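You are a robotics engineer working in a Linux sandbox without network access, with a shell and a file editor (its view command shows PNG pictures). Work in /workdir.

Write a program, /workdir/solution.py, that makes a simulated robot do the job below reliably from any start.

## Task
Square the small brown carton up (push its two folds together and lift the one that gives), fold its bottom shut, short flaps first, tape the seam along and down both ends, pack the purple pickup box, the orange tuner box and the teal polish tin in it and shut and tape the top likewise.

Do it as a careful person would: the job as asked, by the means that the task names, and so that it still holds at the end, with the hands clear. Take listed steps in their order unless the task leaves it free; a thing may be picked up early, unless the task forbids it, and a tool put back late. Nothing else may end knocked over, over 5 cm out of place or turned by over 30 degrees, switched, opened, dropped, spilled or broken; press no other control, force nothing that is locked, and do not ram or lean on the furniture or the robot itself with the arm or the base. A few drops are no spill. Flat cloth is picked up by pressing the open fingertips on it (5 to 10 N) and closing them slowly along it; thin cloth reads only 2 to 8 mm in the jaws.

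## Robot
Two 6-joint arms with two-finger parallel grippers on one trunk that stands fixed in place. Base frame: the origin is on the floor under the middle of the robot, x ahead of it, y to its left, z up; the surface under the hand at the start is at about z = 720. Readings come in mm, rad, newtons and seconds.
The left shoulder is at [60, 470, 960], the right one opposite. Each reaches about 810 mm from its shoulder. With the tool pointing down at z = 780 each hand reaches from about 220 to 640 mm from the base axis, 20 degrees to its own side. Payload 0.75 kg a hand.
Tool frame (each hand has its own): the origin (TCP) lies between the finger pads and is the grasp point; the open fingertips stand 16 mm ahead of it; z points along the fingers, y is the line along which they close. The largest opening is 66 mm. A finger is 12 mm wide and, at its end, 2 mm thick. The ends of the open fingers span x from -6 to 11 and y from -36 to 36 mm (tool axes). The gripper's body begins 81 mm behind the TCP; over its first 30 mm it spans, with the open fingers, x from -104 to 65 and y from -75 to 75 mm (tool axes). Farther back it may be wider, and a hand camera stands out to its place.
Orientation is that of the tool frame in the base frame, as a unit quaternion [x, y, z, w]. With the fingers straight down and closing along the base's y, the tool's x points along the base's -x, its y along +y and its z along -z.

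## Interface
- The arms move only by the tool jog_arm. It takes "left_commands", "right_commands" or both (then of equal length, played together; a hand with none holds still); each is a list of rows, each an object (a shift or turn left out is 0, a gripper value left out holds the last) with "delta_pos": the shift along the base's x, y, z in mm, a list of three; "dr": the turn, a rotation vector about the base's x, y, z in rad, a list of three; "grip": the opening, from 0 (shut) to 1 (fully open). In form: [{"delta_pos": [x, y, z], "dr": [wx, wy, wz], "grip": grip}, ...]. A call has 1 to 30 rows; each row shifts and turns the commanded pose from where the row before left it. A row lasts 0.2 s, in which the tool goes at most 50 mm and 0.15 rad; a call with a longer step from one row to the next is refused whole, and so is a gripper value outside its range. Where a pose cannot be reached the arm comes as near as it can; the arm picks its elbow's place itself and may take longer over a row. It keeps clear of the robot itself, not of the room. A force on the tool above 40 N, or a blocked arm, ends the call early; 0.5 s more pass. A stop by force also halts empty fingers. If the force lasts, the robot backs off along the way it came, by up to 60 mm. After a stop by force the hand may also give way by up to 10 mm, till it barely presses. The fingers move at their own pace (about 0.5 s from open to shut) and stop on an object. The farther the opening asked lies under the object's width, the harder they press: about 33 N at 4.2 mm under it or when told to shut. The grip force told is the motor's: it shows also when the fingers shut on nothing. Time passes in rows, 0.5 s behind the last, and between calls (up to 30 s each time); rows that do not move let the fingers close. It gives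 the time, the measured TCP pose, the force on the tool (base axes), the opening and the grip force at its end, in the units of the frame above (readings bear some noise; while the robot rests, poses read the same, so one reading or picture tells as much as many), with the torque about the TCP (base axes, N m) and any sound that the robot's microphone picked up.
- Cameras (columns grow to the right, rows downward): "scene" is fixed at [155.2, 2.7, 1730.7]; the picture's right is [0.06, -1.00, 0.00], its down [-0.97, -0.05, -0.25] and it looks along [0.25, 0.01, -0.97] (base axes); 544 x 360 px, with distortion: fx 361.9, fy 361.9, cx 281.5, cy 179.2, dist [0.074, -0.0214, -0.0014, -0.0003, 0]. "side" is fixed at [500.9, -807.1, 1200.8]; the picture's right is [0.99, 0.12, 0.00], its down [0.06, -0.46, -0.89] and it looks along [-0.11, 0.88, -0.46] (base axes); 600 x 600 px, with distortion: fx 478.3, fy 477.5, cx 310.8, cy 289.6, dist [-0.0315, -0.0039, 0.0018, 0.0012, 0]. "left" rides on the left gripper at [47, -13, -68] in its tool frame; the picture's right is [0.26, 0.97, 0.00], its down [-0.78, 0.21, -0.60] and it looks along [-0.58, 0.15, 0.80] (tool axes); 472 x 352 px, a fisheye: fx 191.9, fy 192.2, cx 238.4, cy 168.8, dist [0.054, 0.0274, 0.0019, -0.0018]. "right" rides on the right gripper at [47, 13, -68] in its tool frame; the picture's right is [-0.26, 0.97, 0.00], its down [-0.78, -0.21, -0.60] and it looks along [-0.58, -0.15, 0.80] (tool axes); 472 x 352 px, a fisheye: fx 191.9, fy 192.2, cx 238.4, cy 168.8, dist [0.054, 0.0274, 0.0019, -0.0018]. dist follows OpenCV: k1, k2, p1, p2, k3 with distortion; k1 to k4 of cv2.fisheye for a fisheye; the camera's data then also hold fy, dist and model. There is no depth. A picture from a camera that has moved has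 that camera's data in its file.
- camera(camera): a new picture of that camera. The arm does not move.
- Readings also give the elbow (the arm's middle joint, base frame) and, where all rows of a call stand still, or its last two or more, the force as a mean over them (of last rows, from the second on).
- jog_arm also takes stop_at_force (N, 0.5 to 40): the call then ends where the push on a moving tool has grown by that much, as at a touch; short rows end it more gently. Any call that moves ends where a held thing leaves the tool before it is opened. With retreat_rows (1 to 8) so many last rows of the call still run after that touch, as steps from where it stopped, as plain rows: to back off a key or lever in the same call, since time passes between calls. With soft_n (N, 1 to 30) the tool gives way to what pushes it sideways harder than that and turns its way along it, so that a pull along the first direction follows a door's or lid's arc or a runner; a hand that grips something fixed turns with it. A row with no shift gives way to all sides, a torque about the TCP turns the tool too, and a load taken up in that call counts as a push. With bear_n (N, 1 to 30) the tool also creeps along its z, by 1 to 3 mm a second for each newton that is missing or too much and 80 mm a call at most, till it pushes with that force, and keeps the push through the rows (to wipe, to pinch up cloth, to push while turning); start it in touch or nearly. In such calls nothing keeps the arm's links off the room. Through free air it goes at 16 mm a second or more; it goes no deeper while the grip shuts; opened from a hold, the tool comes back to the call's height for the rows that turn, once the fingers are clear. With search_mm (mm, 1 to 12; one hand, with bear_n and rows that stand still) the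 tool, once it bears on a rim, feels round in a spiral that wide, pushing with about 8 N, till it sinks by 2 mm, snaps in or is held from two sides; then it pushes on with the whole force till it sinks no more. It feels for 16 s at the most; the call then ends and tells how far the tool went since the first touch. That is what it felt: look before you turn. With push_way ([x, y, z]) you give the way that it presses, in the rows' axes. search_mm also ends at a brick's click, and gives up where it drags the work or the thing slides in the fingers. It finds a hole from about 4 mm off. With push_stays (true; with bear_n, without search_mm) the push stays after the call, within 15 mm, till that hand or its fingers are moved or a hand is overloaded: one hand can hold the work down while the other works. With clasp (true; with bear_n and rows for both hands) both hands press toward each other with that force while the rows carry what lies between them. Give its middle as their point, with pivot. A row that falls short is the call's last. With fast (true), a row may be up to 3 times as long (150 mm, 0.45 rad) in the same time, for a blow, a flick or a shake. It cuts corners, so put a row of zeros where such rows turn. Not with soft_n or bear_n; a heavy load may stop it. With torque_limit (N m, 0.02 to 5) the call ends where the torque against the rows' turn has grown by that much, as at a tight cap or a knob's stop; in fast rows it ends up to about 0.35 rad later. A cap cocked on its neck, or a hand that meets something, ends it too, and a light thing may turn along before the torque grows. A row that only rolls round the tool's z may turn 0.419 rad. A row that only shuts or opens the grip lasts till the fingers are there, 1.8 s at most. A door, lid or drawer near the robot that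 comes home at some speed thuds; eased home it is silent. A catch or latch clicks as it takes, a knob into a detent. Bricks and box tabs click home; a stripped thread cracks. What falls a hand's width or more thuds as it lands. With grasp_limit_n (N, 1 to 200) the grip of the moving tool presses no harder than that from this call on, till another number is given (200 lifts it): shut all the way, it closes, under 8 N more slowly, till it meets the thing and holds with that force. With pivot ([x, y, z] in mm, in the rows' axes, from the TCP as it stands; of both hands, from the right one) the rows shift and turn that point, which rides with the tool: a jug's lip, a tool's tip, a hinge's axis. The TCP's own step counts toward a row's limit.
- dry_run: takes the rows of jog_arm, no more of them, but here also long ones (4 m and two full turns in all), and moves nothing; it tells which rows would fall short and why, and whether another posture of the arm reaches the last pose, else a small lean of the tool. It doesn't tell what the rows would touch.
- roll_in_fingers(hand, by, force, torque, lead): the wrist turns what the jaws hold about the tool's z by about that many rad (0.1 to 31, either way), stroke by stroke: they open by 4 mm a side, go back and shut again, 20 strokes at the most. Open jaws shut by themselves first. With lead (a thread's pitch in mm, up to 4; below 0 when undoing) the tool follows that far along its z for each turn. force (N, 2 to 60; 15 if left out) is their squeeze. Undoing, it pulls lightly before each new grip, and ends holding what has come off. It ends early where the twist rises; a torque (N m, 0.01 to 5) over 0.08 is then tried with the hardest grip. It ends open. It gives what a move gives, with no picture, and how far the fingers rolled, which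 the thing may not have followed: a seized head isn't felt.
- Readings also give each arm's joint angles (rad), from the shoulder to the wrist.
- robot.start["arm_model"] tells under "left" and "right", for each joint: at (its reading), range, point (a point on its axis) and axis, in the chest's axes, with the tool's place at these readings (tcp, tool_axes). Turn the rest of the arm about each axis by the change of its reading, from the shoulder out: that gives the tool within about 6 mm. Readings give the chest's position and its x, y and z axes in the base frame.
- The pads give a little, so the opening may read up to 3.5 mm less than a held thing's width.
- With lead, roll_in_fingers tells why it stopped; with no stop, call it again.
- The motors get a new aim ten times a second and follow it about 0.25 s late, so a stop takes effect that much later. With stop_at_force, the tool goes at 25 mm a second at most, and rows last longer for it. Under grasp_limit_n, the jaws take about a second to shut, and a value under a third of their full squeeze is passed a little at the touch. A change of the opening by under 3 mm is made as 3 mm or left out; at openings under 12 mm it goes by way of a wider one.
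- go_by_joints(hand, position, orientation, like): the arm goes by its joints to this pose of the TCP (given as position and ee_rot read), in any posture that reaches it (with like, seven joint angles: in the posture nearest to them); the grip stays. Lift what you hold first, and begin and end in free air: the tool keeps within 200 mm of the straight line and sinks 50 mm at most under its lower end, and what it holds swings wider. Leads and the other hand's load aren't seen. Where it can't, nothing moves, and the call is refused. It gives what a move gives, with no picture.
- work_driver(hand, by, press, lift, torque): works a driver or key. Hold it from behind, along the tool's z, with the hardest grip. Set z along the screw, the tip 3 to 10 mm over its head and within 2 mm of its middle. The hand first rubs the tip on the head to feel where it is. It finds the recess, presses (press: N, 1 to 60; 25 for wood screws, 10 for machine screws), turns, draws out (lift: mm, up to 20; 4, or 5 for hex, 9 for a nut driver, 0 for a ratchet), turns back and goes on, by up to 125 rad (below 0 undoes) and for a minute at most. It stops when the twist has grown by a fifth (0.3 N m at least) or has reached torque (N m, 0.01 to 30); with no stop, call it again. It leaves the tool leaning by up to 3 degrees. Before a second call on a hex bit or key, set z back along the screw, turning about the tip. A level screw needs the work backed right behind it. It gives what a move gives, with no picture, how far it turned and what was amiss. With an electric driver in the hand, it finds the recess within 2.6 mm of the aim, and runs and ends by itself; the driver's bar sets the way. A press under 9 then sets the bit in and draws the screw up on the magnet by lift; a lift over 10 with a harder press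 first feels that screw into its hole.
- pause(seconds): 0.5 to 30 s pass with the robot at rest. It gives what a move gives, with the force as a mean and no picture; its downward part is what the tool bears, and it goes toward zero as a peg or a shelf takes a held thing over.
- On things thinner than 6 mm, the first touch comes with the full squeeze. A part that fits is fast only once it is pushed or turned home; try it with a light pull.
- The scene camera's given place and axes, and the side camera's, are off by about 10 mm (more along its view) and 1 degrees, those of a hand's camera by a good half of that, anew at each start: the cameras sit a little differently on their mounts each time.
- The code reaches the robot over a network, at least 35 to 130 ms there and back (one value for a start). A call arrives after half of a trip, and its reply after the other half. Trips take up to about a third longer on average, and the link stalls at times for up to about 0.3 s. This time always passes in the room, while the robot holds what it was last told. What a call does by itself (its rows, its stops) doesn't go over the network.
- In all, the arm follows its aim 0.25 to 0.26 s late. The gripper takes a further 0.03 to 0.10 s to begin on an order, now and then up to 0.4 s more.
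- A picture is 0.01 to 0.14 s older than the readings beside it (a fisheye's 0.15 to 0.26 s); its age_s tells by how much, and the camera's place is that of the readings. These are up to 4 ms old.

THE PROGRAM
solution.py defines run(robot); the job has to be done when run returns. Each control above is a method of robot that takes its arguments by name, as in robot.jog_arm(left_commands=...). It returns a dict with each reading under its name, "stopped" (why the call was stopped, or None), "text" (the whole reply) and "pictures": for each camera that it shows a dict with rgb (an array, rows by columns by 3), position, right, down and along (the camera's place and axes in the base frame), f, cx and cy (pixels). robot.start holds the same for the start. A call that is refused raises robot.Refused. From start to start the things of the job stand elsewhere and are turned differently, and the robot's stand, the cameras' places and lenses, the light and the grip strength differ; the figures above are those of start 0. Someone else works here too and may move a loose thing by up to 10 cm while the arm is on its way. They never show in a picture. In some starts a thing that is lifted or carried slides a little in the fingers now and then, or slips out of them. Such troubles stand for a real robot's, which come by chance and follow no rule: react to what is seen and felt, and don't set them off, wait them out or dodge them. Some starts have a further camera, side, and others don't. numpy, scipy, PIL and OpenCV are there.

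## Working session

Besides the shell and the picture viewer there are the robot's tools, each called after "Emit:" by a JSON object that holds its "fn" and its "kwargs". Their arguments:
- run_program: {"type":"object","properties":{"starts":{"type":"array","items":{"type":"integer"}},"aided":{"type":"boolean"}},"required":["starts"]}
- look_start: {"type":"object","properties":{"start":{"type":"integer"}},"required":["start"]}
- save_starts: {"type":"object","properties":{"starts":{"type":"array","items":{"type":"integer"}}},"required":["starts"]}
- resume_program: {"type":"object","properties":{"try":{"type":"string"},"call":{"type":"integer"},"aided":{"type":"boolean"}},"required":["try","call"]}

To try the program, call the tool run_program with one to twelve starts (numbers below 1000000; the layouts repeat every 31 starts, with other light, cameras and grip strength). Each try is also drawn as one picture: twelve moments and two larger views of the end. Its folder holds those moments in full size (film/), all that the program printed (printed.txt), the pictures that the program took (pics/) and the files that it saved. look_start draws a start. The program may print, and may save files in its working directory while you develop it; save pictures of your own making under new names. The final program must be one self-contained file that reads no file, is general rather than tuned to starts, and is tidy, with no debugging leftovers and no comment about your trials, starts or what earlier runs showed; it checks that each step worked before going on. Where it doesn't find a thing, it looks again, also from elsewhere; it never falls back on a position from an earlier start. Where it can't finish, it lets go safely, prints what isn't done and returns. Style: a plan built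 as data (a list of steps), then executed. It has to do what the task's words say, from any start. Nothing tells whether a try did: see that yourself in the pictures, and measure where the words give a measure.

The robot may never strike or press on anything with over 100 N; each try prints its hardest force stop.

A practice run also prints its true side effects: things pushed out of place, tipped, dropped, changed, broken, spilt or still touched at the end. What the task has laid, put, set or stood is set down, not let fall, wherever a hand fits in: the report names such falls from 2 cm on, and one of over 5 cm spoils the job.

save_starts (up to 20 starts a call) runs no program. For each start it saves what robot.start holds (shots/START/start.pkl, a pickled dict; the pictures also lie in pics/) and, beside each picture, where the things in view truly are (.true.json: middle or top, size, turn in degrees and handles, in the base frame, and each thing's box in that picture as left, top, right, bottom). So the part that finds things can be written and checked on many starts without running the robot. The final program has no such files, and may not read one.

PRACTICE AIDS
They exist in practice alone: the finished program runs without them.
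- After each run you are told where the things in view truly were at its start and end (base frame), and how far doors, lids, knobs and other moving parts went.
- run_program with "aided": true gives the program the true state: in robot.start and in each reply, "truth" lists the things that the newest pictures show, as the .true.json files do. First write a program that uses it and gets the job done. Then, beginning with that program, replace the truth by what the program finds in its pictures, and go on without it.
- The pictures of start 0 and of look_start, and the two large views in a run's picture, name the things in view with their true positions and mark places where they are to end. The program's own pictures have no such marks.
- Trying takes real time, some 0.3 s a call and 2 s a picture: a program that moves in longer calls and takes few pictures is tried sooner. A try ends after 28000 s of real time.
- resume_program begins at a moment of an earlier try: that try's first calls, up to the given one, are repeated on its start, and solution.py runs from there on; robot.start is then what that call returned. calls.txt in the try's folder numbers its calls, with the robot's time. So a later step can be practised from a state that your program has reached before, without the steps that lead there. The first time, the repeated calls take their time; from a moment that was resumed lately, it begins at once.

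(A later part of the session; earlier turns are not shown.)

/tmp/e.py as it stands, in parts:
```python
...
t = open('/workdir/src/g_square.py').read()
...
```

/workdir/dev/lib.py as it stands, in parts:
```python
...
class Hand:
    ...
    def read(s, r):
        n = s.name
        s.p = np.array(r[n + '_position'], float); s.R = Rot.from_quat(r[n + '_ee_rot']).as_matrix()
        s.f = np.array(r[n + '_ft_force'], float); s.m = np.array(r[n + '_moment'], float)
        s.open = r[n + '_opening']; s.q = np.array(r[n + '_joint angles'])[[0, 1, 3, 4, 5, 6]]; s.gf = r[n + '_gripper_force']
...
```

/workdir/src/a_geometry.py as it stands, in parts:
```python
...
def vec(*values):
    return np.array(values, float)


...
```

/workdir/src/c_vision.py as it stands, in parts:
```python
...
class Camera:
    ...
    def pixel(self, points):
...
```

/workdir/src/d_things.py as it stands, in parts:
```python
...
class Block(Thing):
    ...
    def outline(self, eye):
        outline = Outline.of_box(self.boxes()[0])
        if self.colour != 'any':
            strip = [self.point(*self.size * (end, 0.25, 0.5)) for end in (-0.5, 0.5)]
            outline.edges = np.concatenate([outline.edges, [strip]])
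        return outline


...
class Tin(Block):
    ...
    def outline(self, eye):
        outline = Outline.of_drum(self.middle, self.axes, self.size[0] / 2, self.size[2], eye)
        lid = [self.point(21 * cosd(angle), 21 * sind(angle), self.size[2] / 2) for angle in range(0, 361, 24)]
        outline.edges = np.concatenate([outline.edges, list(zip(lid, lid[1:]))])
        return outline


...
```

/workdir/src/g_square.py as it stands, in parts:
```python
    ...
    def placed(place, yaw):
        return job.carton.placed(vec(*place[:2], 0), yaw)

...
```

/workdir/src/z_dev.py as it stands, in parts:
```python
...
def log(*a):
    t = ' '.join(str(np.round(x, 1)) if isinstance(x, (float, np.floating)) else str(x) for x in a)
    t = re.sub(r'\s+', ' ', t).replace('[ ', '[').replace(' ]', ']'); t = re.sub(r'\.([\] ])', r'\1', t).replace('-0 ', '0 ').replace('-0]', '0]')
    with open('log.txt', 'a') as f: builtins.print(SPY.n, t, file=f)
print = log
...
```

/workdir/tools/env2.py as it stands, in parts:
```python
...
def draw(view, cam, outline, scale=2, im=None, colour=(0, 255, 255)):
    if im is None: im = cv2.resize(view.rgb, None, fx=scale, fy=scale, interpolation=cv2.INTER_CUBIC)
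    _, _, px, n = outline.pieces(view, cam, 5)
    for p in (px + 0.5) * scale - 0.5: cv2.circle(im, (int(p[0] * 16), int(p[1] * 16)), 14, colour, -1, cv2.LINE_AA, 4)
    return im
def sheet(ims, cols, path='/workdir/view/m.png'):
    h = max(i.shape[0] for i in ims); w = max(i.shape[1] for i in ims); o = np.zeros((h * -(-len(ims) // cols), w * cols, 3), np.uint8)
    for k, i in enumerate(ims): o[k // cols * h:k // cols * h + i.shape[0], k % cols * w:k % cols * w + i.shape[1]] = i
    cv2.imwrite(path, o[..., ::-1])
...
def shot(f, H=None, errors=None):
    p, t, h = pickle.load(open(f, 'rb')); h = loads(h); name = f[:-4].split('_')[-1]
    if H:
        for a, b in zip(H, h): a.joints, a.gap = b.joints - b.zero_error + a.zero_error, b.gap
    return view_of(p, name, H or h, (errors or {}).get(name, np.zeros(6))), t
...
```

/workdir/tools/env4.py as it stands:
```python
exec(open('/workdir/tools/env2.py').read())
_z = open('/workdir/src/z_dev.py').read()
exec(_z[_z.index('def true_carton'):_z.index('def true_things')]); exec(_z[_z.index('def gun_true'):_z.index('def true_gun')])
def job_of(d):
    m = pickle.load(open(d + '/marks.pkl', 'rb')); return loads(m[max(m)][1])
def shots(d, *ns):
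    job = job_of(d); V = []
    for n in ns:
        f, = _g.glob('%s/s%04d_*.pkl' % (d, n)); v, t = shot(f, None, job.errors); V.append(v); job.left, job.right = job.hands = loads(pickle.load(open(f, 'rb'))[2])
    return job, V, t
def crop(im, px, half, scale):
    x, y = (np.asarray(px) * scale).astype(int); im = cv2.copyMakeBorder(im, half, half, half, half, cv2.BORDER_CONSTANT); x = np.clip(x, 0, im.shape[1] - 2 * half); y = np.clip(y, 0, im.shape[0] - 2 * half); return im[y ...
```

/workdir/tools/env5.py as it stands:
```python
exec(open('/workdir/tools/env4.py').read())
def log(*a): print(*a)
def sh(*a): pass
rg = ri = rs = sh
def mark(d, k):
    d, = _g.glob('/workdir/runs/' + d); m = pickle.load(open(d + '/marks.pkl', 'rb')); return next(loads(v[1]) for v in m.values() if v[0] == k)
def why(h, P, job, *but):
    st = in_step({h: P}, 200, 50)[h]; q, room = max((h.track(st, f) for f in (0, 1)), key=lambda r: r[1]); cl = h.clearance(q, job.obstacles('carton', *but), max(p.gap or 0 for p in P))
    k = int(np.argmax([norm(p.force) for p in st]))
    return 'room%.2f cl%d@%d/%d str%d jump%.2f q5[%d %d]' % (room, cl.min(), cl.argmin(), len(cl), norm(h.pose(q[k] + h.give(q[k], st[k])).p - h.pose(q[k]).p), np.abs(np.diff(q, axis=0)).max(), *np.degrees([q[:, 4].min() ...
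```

```bash
cd /workdir; cat tools/show.py; sed -n '30,60p' tools/env2.py | grep -A14 "^def shot\|^def loads\|^class _U" | head -30
```

```text
exec(open('/workdir/tools/env4.py').read())
d = sys.argv[1]; ims = []
for n in map(int, sys.argv[2:]):
    job, (v,), t = shots(d, n); c = true_carton(t); s = 1 if v.hand else 3.2 if v.name == 'scene' else 2
    ims.append(label(crop(cv2.resize(v.rgb, None, fx=s, fy=s, interpolation=cv2.INTER_CUBIC), v.camera.centre if v.hand else v.camera.pixel(c.middle + Z * 30), 220, s), n))
sheet(ims, 4)
class _U(pickle.Unpickler):
    def persistent_load(s, i): return None if i == 'robot' else globals()[i]
def loads(b): return _U(io.BytesIO(b)).load()
def shot(f, H=None, errors=None):
    p, t, h = pickle.load(open(f, 'rb')); h = loads(h); name = f[:-4].split('_')[-1]
    if H:
        for a, b in zip(H, h): a.joints, a.gap = b.joints - b.zero_error + a.zero_error, b.gap
    return view_of(p, name, H or h, (errors or {}).get(name, np.zeros(6))), t
SURVEYS = sorted(_g.glob('/workdir/runs/06[12]_*'))
def last_truth(d): return pickle.load(open(sorted(_g.glob(d + '/s*.pkl'))[-1], 'rb'))[1]
```

```bash
cd /workdir; for s in 36 38 40 53; do echo "# $s"; awk '/\(-140 -56/{p=1} p{print} /\(160 60/{if(p)exit}' runs/078_start$s/log.txt | sed -E 's/ C\[.*//; s/ in \[[^]]*\] \[[^]]*\]//; s/ +! heard://' | grep -vE "held|look" | cut -c5-90 | paste -sd'|' | cut -c1-1700; done; python3 tools/show.py runs/078_start36 380 383 386; cp view/m.png view/m1.png; python3 tools/show.py runs/078_start40 364 367 370; python3 -c "
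import cv2,numpy as np
cv2.imwrite('/workdir/view/m.png', np.vstack([cv2.imread('/workdir/view/m1.png')[:, :1320], cv2.imread('/workdir/view/m.png')[:, :1320]]))"
```

```text
# 36
(-140 -56 -15) R[-128 -3 -57] L-18 t1 y-1 e[0 1 1] f[3 -3 -4] o22|(-124 -56 -15) R[-119 -3 -60] L-18 t1 y1 e[-7 0 -3] f[-3 3 -4] o22|(-120 -56 -15 8) R[-121 -13 -63] L-15 t2 y-5 e[-2 3 1] f[-12 5 -4] o26|(-120 -20 -15 8) R[-121 -17 -28] L-15 t3 y-7 e[2 5 1] f[-9 0 -8] o27|(-120 2 -12 5) R[-122 -20 -9] L-10 t3 y-11 e[15 6 2] f[-3 0 -6] o27|(-118 16 -9 2) R[-117 -11 4] L-8 t2 y-7 e[11 4 2] f[-2 2 -5] o23|(-108 24 -6 2) R[-86 7 14] L-10 t-2 y-3 e[15 5 1] f[-2 3 -3] o22|(-88 21 -4 3) R[-55 11 15] L-10 t-2 y1 e[22 4 2] f[-2 4 -2] o22|rip|(-84 11 -3 3 6) R[-49 4 11] L-10 t0 y2 e[20 5 8] f[-2 3 6] o22|rip|(-60 11 0 2 6) R[-35 0 12] L-6 t0 y0 e[9 4 9] f[-1 2 7] o22|rip|(-12 11 0 2 6) R[8 0 11] L-5 t0 y1 e[8 4 9] f[-2 3 8] o22|(-12 11 0 0 5) R[7 -2 11] L-5 t0 y-1 e[5 4 8] f[0 2 5] o22|rip, rip|(40 11 10 2 6) R[57 1 11] L5 t1 y3 e[4 9 10] f[-4 -2 10] o22|(70 11 28 2 6) R[64 0 10] L30 t1 y1 e[1 5 7] f[-3 -2 8] o23|rip|(88 11 45 1 6) R[73 -2 9] L48 t1 y2 e[-4 2 2] f[-3 -3 2] o23|rip|(104 11 53 1 5) R[87 -3 11] L57 t1 y1 e[-3 1 -1] f[-5 -3 0] o23|(114 10 53 1 2) R[99 0 10] L57 t0 y1 e[-1 1 0] f[-4 -4 -3] o23|(130 0 53 1) R[134 4 -16] L50 t1 y-1 e[2 3 2] f[-4 -3 -5] o22|(130 -8 53 1) R[134 4 -24] L50 t1 y-2 e[1 3 2] f[1 0 -3] o22|(130 -8 53 1) R[126 -3 -18] L53 t2 y-1 e[0 0 -2] f[-3 -2 -5] o22|rip|(120 -8 54 -3) R[122 -10 -21] L52 t1 y2 e[2 1 0] f[11 5 -4] o24|(120 -8 54 -8) R[123 -16 -22] L52 t-1 y7 e[2 4 0] f[15 6 -5] o27|(120 -35 54 -8 1) R[123 -20 -46] L51 t-1 y8 e[-2 2 7] f[11 1 -2] o27|(120 -62 48 -8 1) R[123 -22 -72] L47 t0 y7 e[-1 1 5] f[14 3 -3] o27|snap|(120 -62 41 -7) R[124 -20 -68] L40 t1 y6 e[-1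 2 9] f[14 4 -2] o27|(120 -61 34 -7) R[127 -19 -59] L34 t2 y4 e[1 4 15] f[13 3 
# 38
(-140 -56 -15) R[-144 -5 -60] L-16 t1 y-1 e[1 0 -1] f[2 -2 -4] o22|(-124 -56 -15) R[-128 -2 -61] L-16 t1 y0 e[2 1 -3] f[-3 4 -5] o22|(-120 -56 -15 8) R[-117 -2 -61] L-17 t2 y2 e[8 3 1] f[-9 5 -4] o25|rip|(-120 -20 -15 8) R[-120 -1 -24] L-16 t2 y3 e[9 5 3] f[-7 1 -7] o25|rip|(-120 2 -12 5) R[-119 -4 -5] L-12 t2 y-2 e[20 7 4] f[-4 0 -6] o25|(-118 16 -9 2) R[-110 12 9] L-11 t-2 y2 e[13 4 3] f[-2 2 -5] o22|(-108 24 -6 2) R[-97 11 15] L-8 t-1 y3 e[16 2 0] f[-2 4 -4] o22|(-88 21 -4 3) R[-61 14 17] L-10 t-2 y3 e[23 3 2] f[-1 3 -4] o22|snap, rip|(-84 11 -3 3 6) R[-64 11 12] L-9 t0 y4 e[19 8 6] f[-2 2 10] o22|rip|(-60 11 0 2 6) R[-49 5 11] L-3 t0 y4 e[10 2 6] f[-1 2 6] o22|rip|(-12 11 0 2 6) R[-4 2 12] L-3 t0 y1 e[8 3 6] f[-1 2 6] o22|(-12 11 0 0 5) R[-10 2 12] L-2 t0 y3 e[7 2 7] f[1 1 3] o22|rip, rip|(40 11 10 2 6) R[42 3 11] L9 t1 y1 e[4 5 6] f[-2 -2 7] o22|rip|(70 11 28 2 6) R[63 2 11] L29 t1 y2 e[-4 2 4] f[-3 -2 5] o22|rip|(88 11 45 1 6) R[74 1 10] L47 t0 y3 e[-6 1 -1] f[-3 -3 2] o22|rip|(104 11 53 1 5) R[93 -1 11] L55 t1 y3 e[-1 -1 -4] f[-4 -2 0] o22|(114 10 53 1 2) R[105 2 9] L55 t1 y2 e[0 1 -2] f[-2 -3 -3] o22|(130 0 53 1) R[121 4 2] L55 t1 y1 e[1 2 -1] f[-4 -2 -5] o22|(130 -8 53 1) R[121 2 -9] L55 t1 y1 e[2 0 -4] f[1 1 -3] o22|(130 -8 53 1) R[121 14 -2] L56 t-1 y-2 e[0 -2 1] f[4 3 -5] o22|(120 -8 54 -3) R[76 22 24] L67 t4 y-5 e[-21 1 7] f[4 2 -5] o22|snap|(120 -8 54 -8) R[46 27 51] L75 t9 y-6 e[-47 3 20] f[3 3 -5] o22|(120 -35 54 -8 1) R[45 26 21] L74 t9 y-6 e[-47 2 19] f[0 -1 -3] o22|(120 -62 48 -8 1) R[33 28 13] L74 t10 y-7 e[-57 4 34] f[4 3 -1] o22|(120 -62 41 -7) R[35 28 13] L69 t10 y-11 e[-50 3 34] f[7 4 -2] o22|(120 -61 34 -7) R[41 28 12] L63 t9 y-14 e[-39 2 34] f[12
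# 40
(-140 -56 -15) R[-137 -3 -57] L-16 t1 y-1 e[-1 -1 1] f[2 -3 -4] o22|(-124 -56 -15) R[-121 -4 -57] L-16 t1 y-2 e[0 -1 0] f[-3 3 -5] o22|(-120 -56 -15 8) R[-118 -4 -57] L-16 t2 y1 e[0 0 1] f[-11 3 -5] o26|rip|(-120 -20 -15 8) R[-121 -7 -25] L-14 t3 y-2 e[7 3 2] f[-7 2 -7] o27|rip|(-120 2 -12 5) R[-121 -9 -4] L-10 t3 y-5 e[20 6 5] f[-3 1 -7] o27|(-118 16 -9 2) R[-101 14 12] L-12 t-2 y2 e[13 4 3] f[-1 1 -7] o22|(-108 24 -6 2) R[-91 11 17] L-9 t-2 y1 e[15 0 2] f[-1 4 -4] o22|(-88 21 -4 3) R[-55 15 19] L-11 t-2 y4 e[22 1 2] f[-1 4 -4] o22|snap, rip|(-84 11 -3 3 6) R[-54 8 12] L-10 t-1 y3 e[21 4 5] f[-2 3 9] o22|(-60 11 0 2 6) R[-42 0 11] L-4 t-1 y-1 e[10 1 6] f[-2 2 6] o22|rip, rip|(-12 11 0 2 6) R[2 -3 12] L-3 t0 y1 e[8 -1 5] f[0 1 6] o22|(-12 11 0 0 5) R[-3 -4 11] L-2 t0 y0 e[8 -1 6] f[0 3 5] o22|rip|rip, rip|(40 11 10 2 6) R[51 -3 11] L7 t0 y0 e[5 1 5] f[-1 -3 4] o22|rip|(70 11 28 2 6) R[69 -4 10] L27 t0 y2 e[-3 1 5] f[-3 -2 5] o22|(88 11 45 1 6) R[80 -7 10] L46 t0 y2 e[-5 -2 2] f[-3 -2 4] o22|rip|(104 11 53 1 5) R[95 -9 10] L54 t0 y2 e[-2 -1 -1] f[-2 -2 0] o22|(114 10 53 1 2) R[105 -6 10] L54 t1 y0 e[-1 1 0] f[-3 -2 -2] o22|(130 0 53 1) R[123 -7 1] L54 t1 y0 e[1 2 0] f[-3 -3 -4] o22|(130 -8 53 1) R[122 -8 -7] L55 t1 y0 e[0 0 -1] f[0 0 -2] o22|(130 -8 53 1) R[126 -7 -7] L55 t1 y0 e[1 1 0] f[-3 -3 -4] o22|rip|(120 -8 54 -3) R[121 -13 -17] L54 t2 y1 e[3 1 -5] f[8 3 -5] o24|(120 -8 54 -8) R[121 -18 -20] L53 t1 y4 e[-2 4 -2] f[11 4 -6] o27|(120 -35 54 -8 1) R[121 -21 -46] L53 t1 y5 e[-5 1 1] f[9 0 -2] o27|(120 -62 48 -8 1) R[123 -23 -74] L47 t2 y5 e[-6 -1 1] f[12 3 -4] o27|snap|(120 -62 41 -7) R[123 -21 -68] L41 t2 y5 e[-7 1 5] f[11 3 -4] o27|(120 -61 34 -7) R[125 -22 -60] L35 t
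# 53
(-140 -56 -15) R[-124 -5 -54] L-20 t2 y-3 e[1 0 0] f[0 0 -2] o22|(-124 -56 -15) R[-120 -4 -58] L-19 t2 y-1 e[-9 -1 -1] f[-4 4 -4] o22|(-120 -56 -15 8) R[-118 -13 -59] L-17 t4 y-2 e[-10 1 -1] f[-12 4 -4] o26|(-120 -20 -15 8) R[-119 -17 -27] L-16 t4 y-6 e[-5 1 -2] f[-10 1 -8] o27|(-120 2 -12 5) R[-121 -19 -8] L-10 t5 y-7 e[12 3 2] f[-3 1 -8] o27|(-118 16 -9 2) R[-114 -11 7] L-10 t3 y-5 e[5 4 2] f[-1 0 -5] o23|(-108 24 -6 2) R[-79 -1 17] L-12 t2 y1 e[15 2 1] f[-2 5 -3] o22|(-88 21 -4 3) R[-48 2 18] L-13 t2 y3 e[21 3 2] f[-3 3 -3] o22|rip|(-84 11 -3 3 6) R[-44 -2 12] L-14 t2 y0 e[19 6 5] f[-3 3 10] o22|rip|(-60 11 0 2 6) R[-28 -4 12] L-9 t2 y1 e[12 3 6] f[-1 3 5] o22|rip, rip|(-12 11 0 2 6) R[17 -7 11] L-8 t2 y0 e[10 2 7] f[-2 2 6] o22|rip|(-12 11 0 0 5) R[15 -9 12] L-7 t2 y-2 e[11 2 8] f[2 3 5] o22|rip, rip|(40 11 10 2 6) R[61 -3 12] L4 t2 y1 e[6 8 10] f[-1 -1 9] o22|rip|(70 11 28 2 6) R[69 -4 11] L28 t1 y1 e[-1 5 10] f[-1 -1 9] o22|(88 11 45 1 6) R[72 -4 10] L48 t0 y1 e[-4 3 3] f[-3 -2 4] o23|rip|(104 11 53 1 5) R[85 -8 10] L56 t1 y1 e[-4 2 -1] f[-5 -2 2] o23|(114 10 53 1 2) R[97 -5 10] L56 t0 y1 e[-1 3 0] f[-5 -3 -2] o23|(130 0 53 1) R[110 -5 9] L58 t1 y0 e[-2 4 7] f[-4 -3 -1] o23|(130 -8 53 1) R[130 -9 -23] L50 t1 y0 e[4 1 -3] f[0 0 -3] o22|(130 -8 53 1) R[140 -5 -19] L50 t1 y0 e[-2 -1 0] f[0 1 -6] o22|rip|(120 -8 54 -3) R[122 -3 -10] L54 t3 y-3 e[0 2 0] f[9 4 -4] o23|(120 -8 54 -8) R[122 -8 -15] L52 t2 y1 e[-8 4 4] f[11 4 -4] o25|rip|(120 -35 54 -8 1) R[122 -12 -42] L51 t2 y3 e[-12 2 8] f[8 1 -2] o26|(120 -62 48 -8 1) R[122 -15 -68] L46 t3 y3 e[-12 1 5] f[11 4 -4] o26|snap|(120 -62 41 -7) R[123 -13 -66] L39 t3 y2 e[-14 2 7] f[11 3 -5] o26|(120 -61 34 -7) R[128 -12 -59] L
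```

View /workdir/view/m.png

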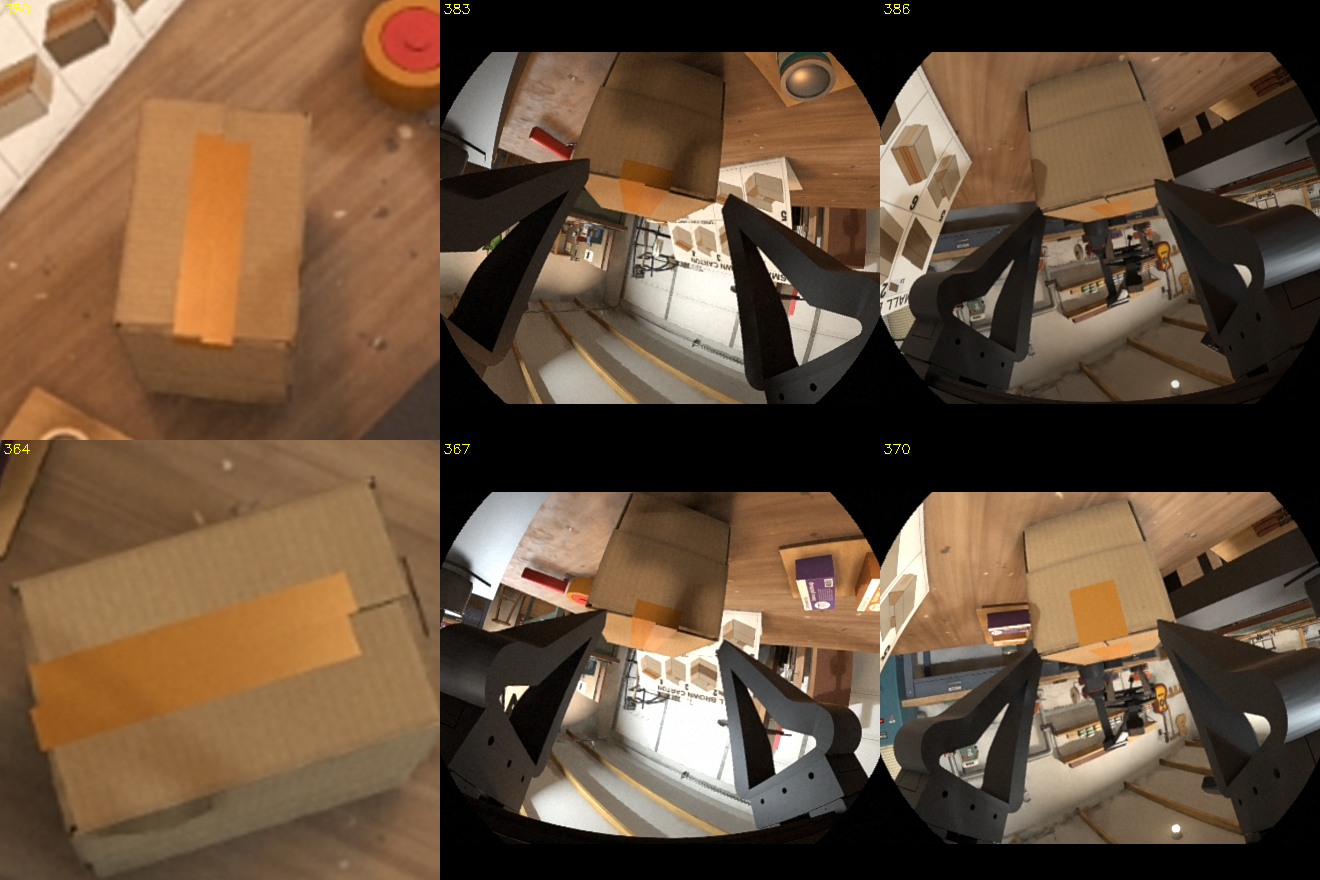

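```bash
cd /workdir; cat > tools/walls.py <<'E'
import glob, re, sys
rows = []
for d in sorted(glob.glob('/workdir/runs/0[%s]*' % (sys.argv[1] if len(sys.argv) > 1 else '3-9'))):
    try: L = open(d + '/log.txt').read().split('\n')
    except OSError: continue
    heard, last = {}, None
    for l in L:
        m = re.match(r'(\d+) +!.*heard: (.*)', l)
        if m: heard[m[1]] = m[2]
        m = re.match(r'(\d+) \(([-\d ]+)\) R\[([-\d ]+)\] L(-?\d+) t(-?\d+) y(-?\d+).* f\[([-\d ]+)\] o(\d+)', l)
        if m:
            R = list(map(int, m[3].split())); cur = (R, int(m[4]), int(m[5]), int(m[6]), int(m[7].split()[0]), int(m[8]))
            if last and 115 < abs(R[0]) < 126 and 115 < abs(last[0][0]) < 126 and abs(R[2] - last[0][2]) > 16 and min(R[2], last[0][2]) < -15 and abs(R[1]) < 40 and len(m[2].split()) > 3:
                rows.append('%s %s dz%d lat%d,%d L%d t%d y%d,%d f%d,%d o%d %s' % (d.split('/')[-1].replace('start', ''), 'A' if R[0] < 0 else 'B', R[2] - last[0][2], last[0][1], R[1], cur[1], cur[2], last[3], cur[3], last[4], cur[4], cur[5], heard.get(m[1], '-')))
            last = cur
print('\n'.join(rows))
E
python3 tools/walls.py | grep -v " dz1[789] \| dz2[01] " | cut -c1-70 | tail -60
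```

```text
069_0 A dz32 lat48,38 L-17 t-13 y1,-3 f-10,-12 o26 -
070_0 A dz35 lat-16,-22 L-15 t2 y-9,-13 f-7,-7 o26 -
071_0 A dz36 lat-7,-8 L-17 t3 y2,1 f-11,-8 o25 rip
071_0 B dz-26 lat-13,-16 L53 t3 y3,3 f8,9 o25 -
071_0 B dz-28 lat-16,-17 L47 t3 y3,3 f9,12 o26 -
075_0 A dz35 lat0,1 L-15 t1 y4,2 f-11,-6 o25 rip, snap, rip
075_0 A dz24 lat1,-3 L-11 t1 y2,0 f-6,-4 o25 rip
075_0 B dz-25 lat-8,-12 L54 t2 y0,2 f12,10 o25 rip
075_0 B dz-29 lat-12,-14 L48 t2 y2,1 f10,13 o25 rip
076_32 A dz34 lat-2,-10 L-17 t2 y2,-2 f-10,-7 o26 rip
076_40 A dz36 lat-6,-9 L-16 t3 y-1,-2 f-10,-7 o26 rip
076_40 A dz35 lat-6,-6 L-15 t1 y-2,-2 f-10,-7 o26 rip
078_36 A dz35 lat-13,-17 L-15 t3 y-5,-7 f-12,-9 o27 -
078_36 B dz-24 lat-16,-20 L51 t-1 y7,8 f15,11 o27 -
078_36 B dz-26 lat-20,-22 L47 t0 y8,7 f11,14 o27 -
078_38 A dz37 lat-2,-1 L-16 t2 y2,3 f-9,-7 o25 rip
078_40 A dz32 lat-4,-7 L-14 t3 y1,-2 f-11,-7 o27 rip
078_40 B dz-26 lat-18,-21 L53 t1 y4,5 f11,9 o27 -
078_40 B dz-28 lat-21,-23 L47 t2 y5,5 f9,12 o27 -
078_40 A dz36 lat-3,-5 L-16 t2 y0,-2 f-9,-8 o26 rip
078_40 B dz-24 lat-13,-18 L53 t0 y4,5 f12,9 o27 -
078_40 B dz-29 lat-18,-20 L48 t1 y5,5 f9,11 o27 -
078_53 A dz32 lat-13,-17 L-16 t4 y-2,-6 f-12,-10 o27 -
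078_53 B dz-27 lat-8,-12 L51 t2 y1,3 f11,8 o26 rip
078_53 B dz-26 lat-12,-15 L46 t3 y3,3 f8,11 o26 -
```

```bash
cd /workdir; for s in 075_start0 078_start36 078_start38 078_start40 078_start53; do echo "# $s"; grep -E "grasped|\(-150 22|\(-120 -56 -15 8|\(-88 21|\(-12 11 0 2|\(104 11|\(130 -8|\(120 -8 54 -8|\(120 -62 48" runs/$s/log.txt | awk '/grasped/{n++} n==1' | sed -E 's/^[0-9]+ //; s/ R\[[^]]*\]//; s/ t-?[0-9]+ y-?[0-9]+//; s/ e\[.*//; s/\((-?[0-9]+ -?[0-9]+)[^)]*\)/\1/; s/ in//' | paste -sd'|'; done
```

```text
# 075_start0
grasped 0 -1 L90 [8 4 -3] [1 -41 -2]|-150 22 L-16 [23 -6 -2] [-2 -6 0]|-120 -56 L-16 [25 -6 -1] [-6 -7 12]|-12 11 L-2 [30 -5 2] [-1 -3 0]|104 11 L55 [26 -7 -1] [0 -6 4]|130 -8 L56 [27 -7 -2] [0 -6 1]|130 -8 L53 [28 -7 -2] [0 -6 1]|120 -8 L54 [28 -6 -1] [7 -9 -11]|120 -62 L48 [29 -5 -1] [10 -10 -12]
# 078_start36
grasped 0 -1 L90 [6 3 -3] [0 -41 0]|-150 22 L-16 [20 -2 0] [0 9 0]|-120 -56 L-15 [22 -2 1] [-13 4 13]|-88 21 L-10 [24 -1 2] [-1 12 2]|-12 11 L-5 [25 0 1] [1 9 0]|104 11 L57 [21 -1 -3] [1 8 7]|130 -8 L50 [22 1 -3] [-1 10 -2]|130 -8 L53 [22 1 -3] [-1 10 -2]|120 -8 L52 [23 0 -3] [12 2 -13]|120 -62 L47 [23 0 -2] [14 2 -13]
# 078_start38
grasped -4 -1 L90 [4 1 -4] [-1 -41 4]|-150 22 L-15 [18 -5 3] [0 -3 0]|-120 -56 L-17 [19 -6 4] [-8 -7 12]|-88 21 L-10 [23 -5 5] [-1 0 1]|-12 11 L-3 [21 -5 4] [-1 -3 -2]|104 11 L55 [18 -4 0] [0 -5 4]|130 -8 L55 [19 -3 -1] [1 -5 0]|130 -8 L56 [19 -3 -1] [0 -5 0]|120 -8 L75 [18 -2 -1] [1 -5 0]|120 -62 L74 [18 -3 -1] [0 -5 1]
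# 078_start40
grasped 16 1 L90 [11 3 -4] [5 -41 -13]|-150 22 L-17 [15 0 -5] [-1 -6 -1]|-120 -56 L-16 [16 -1 -4] [-8 -9 11]|-88 21 L-11 [20 1 -2] [0 -2 -1]|-12 11 L-3 [19 1 -1] [-1 -5 -2]|104 11 L54 [17 3 1] [0 -7 2]|130 -8 L55 [16 4 1] [0 -6 -1]|130 -8 L55 [17 4 1] [0 -6 -1]|120 -8 L53 [19 4 1] [10 -12 -15]|120 -62 L47 [18 4 1] [12 -13 -17]
# 078_start53
grasped 0 1 L90 [3 3 -3] [0 -41 -2]|-150 22 L-18 [5 -3 -6] [-2 -3 -2]|-120 -56 L-17 [8 -4 -5] [-10 -8 12]|-88 21 L-13 [11 -3 -3] [1 -2 0]|-12 11 L-8 [11 -2 -3] [-1 -3 -3]|104 11 L56 [9 0 -2] [0 -3 7]|130 -8 L50 [10 1 -2] [1 -3 -1]|130 -8 L50 [9 0 -2] [0 -2 -1]|120 -8 L52 [9 1 -2] [8 -6 -12]|120 -62 L46 [9 2 -2] [10 -8 -12]
```

```bash
cd /workdir; cat > /tmp/t.py <<'E'
exec(open('/workdir/tools/env5.py').read())
ims = []
for d, ns in (('078_start32', (270,)), ('078_start38', (266,)), ('078_start48', (351,)), ('078_start53', (258,))):
    job = mark(d, 5); D = '/workdir/runs/' + d
    fs = sorted(_g.glob(D + '/s*_scene.pkl')); f = max(f for f in fs if int(f.split('/s')[-1][:4]) <= ns[0] + 1)
    v, t = shot(f, None, job.errors); T = t['red tape gun']; g = job.things['gun']; true = g.placed(vec(*T['centre']) + job.shift0, T['yaw'])
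    print(d, T['size'] if 'size' in T else '', T['foot_top_z'], T['tilt'], T['centre'], g.middle, g.yaw, T['yaw'])
    for thing in (g, true):
        im = draw(v, v.camera, thing.outline(v.camera.place), 3); ims.append(crop(im, v.camera.pixel(true.middle), 165, 3))
sheet(ims, 4)
E
python3 /tmp/t.py
```

```text
078_start32 [307.0, 125.0, 58.0] [720.0, 778.0] 0 [433.0, -490.0, 749.0] [ 434.  -480.5  749. ] 6.381715562347303 9.0
078_start38 [307.0, 125.0, 58.0] [720.0, 778.0] 0 [389.0, -405.0, 749.0] [ 388.3 -391.7  749. ] -9.55614587980135 -6.0
078_start48 [307.0, 125.0, 58.0] [720.0, 778.0] 0 [375.0, -549.0, 749.0] [ 376.7 -540.   749. ] 11.071538388906335 20.0
078_start53 [307.0, 125.0, 58.0] [720.0, 778.0] 0 [464.0, -469.0, 749.0] [ 461.7 -459.5  749. ] 12.235890017108687 20.0
```

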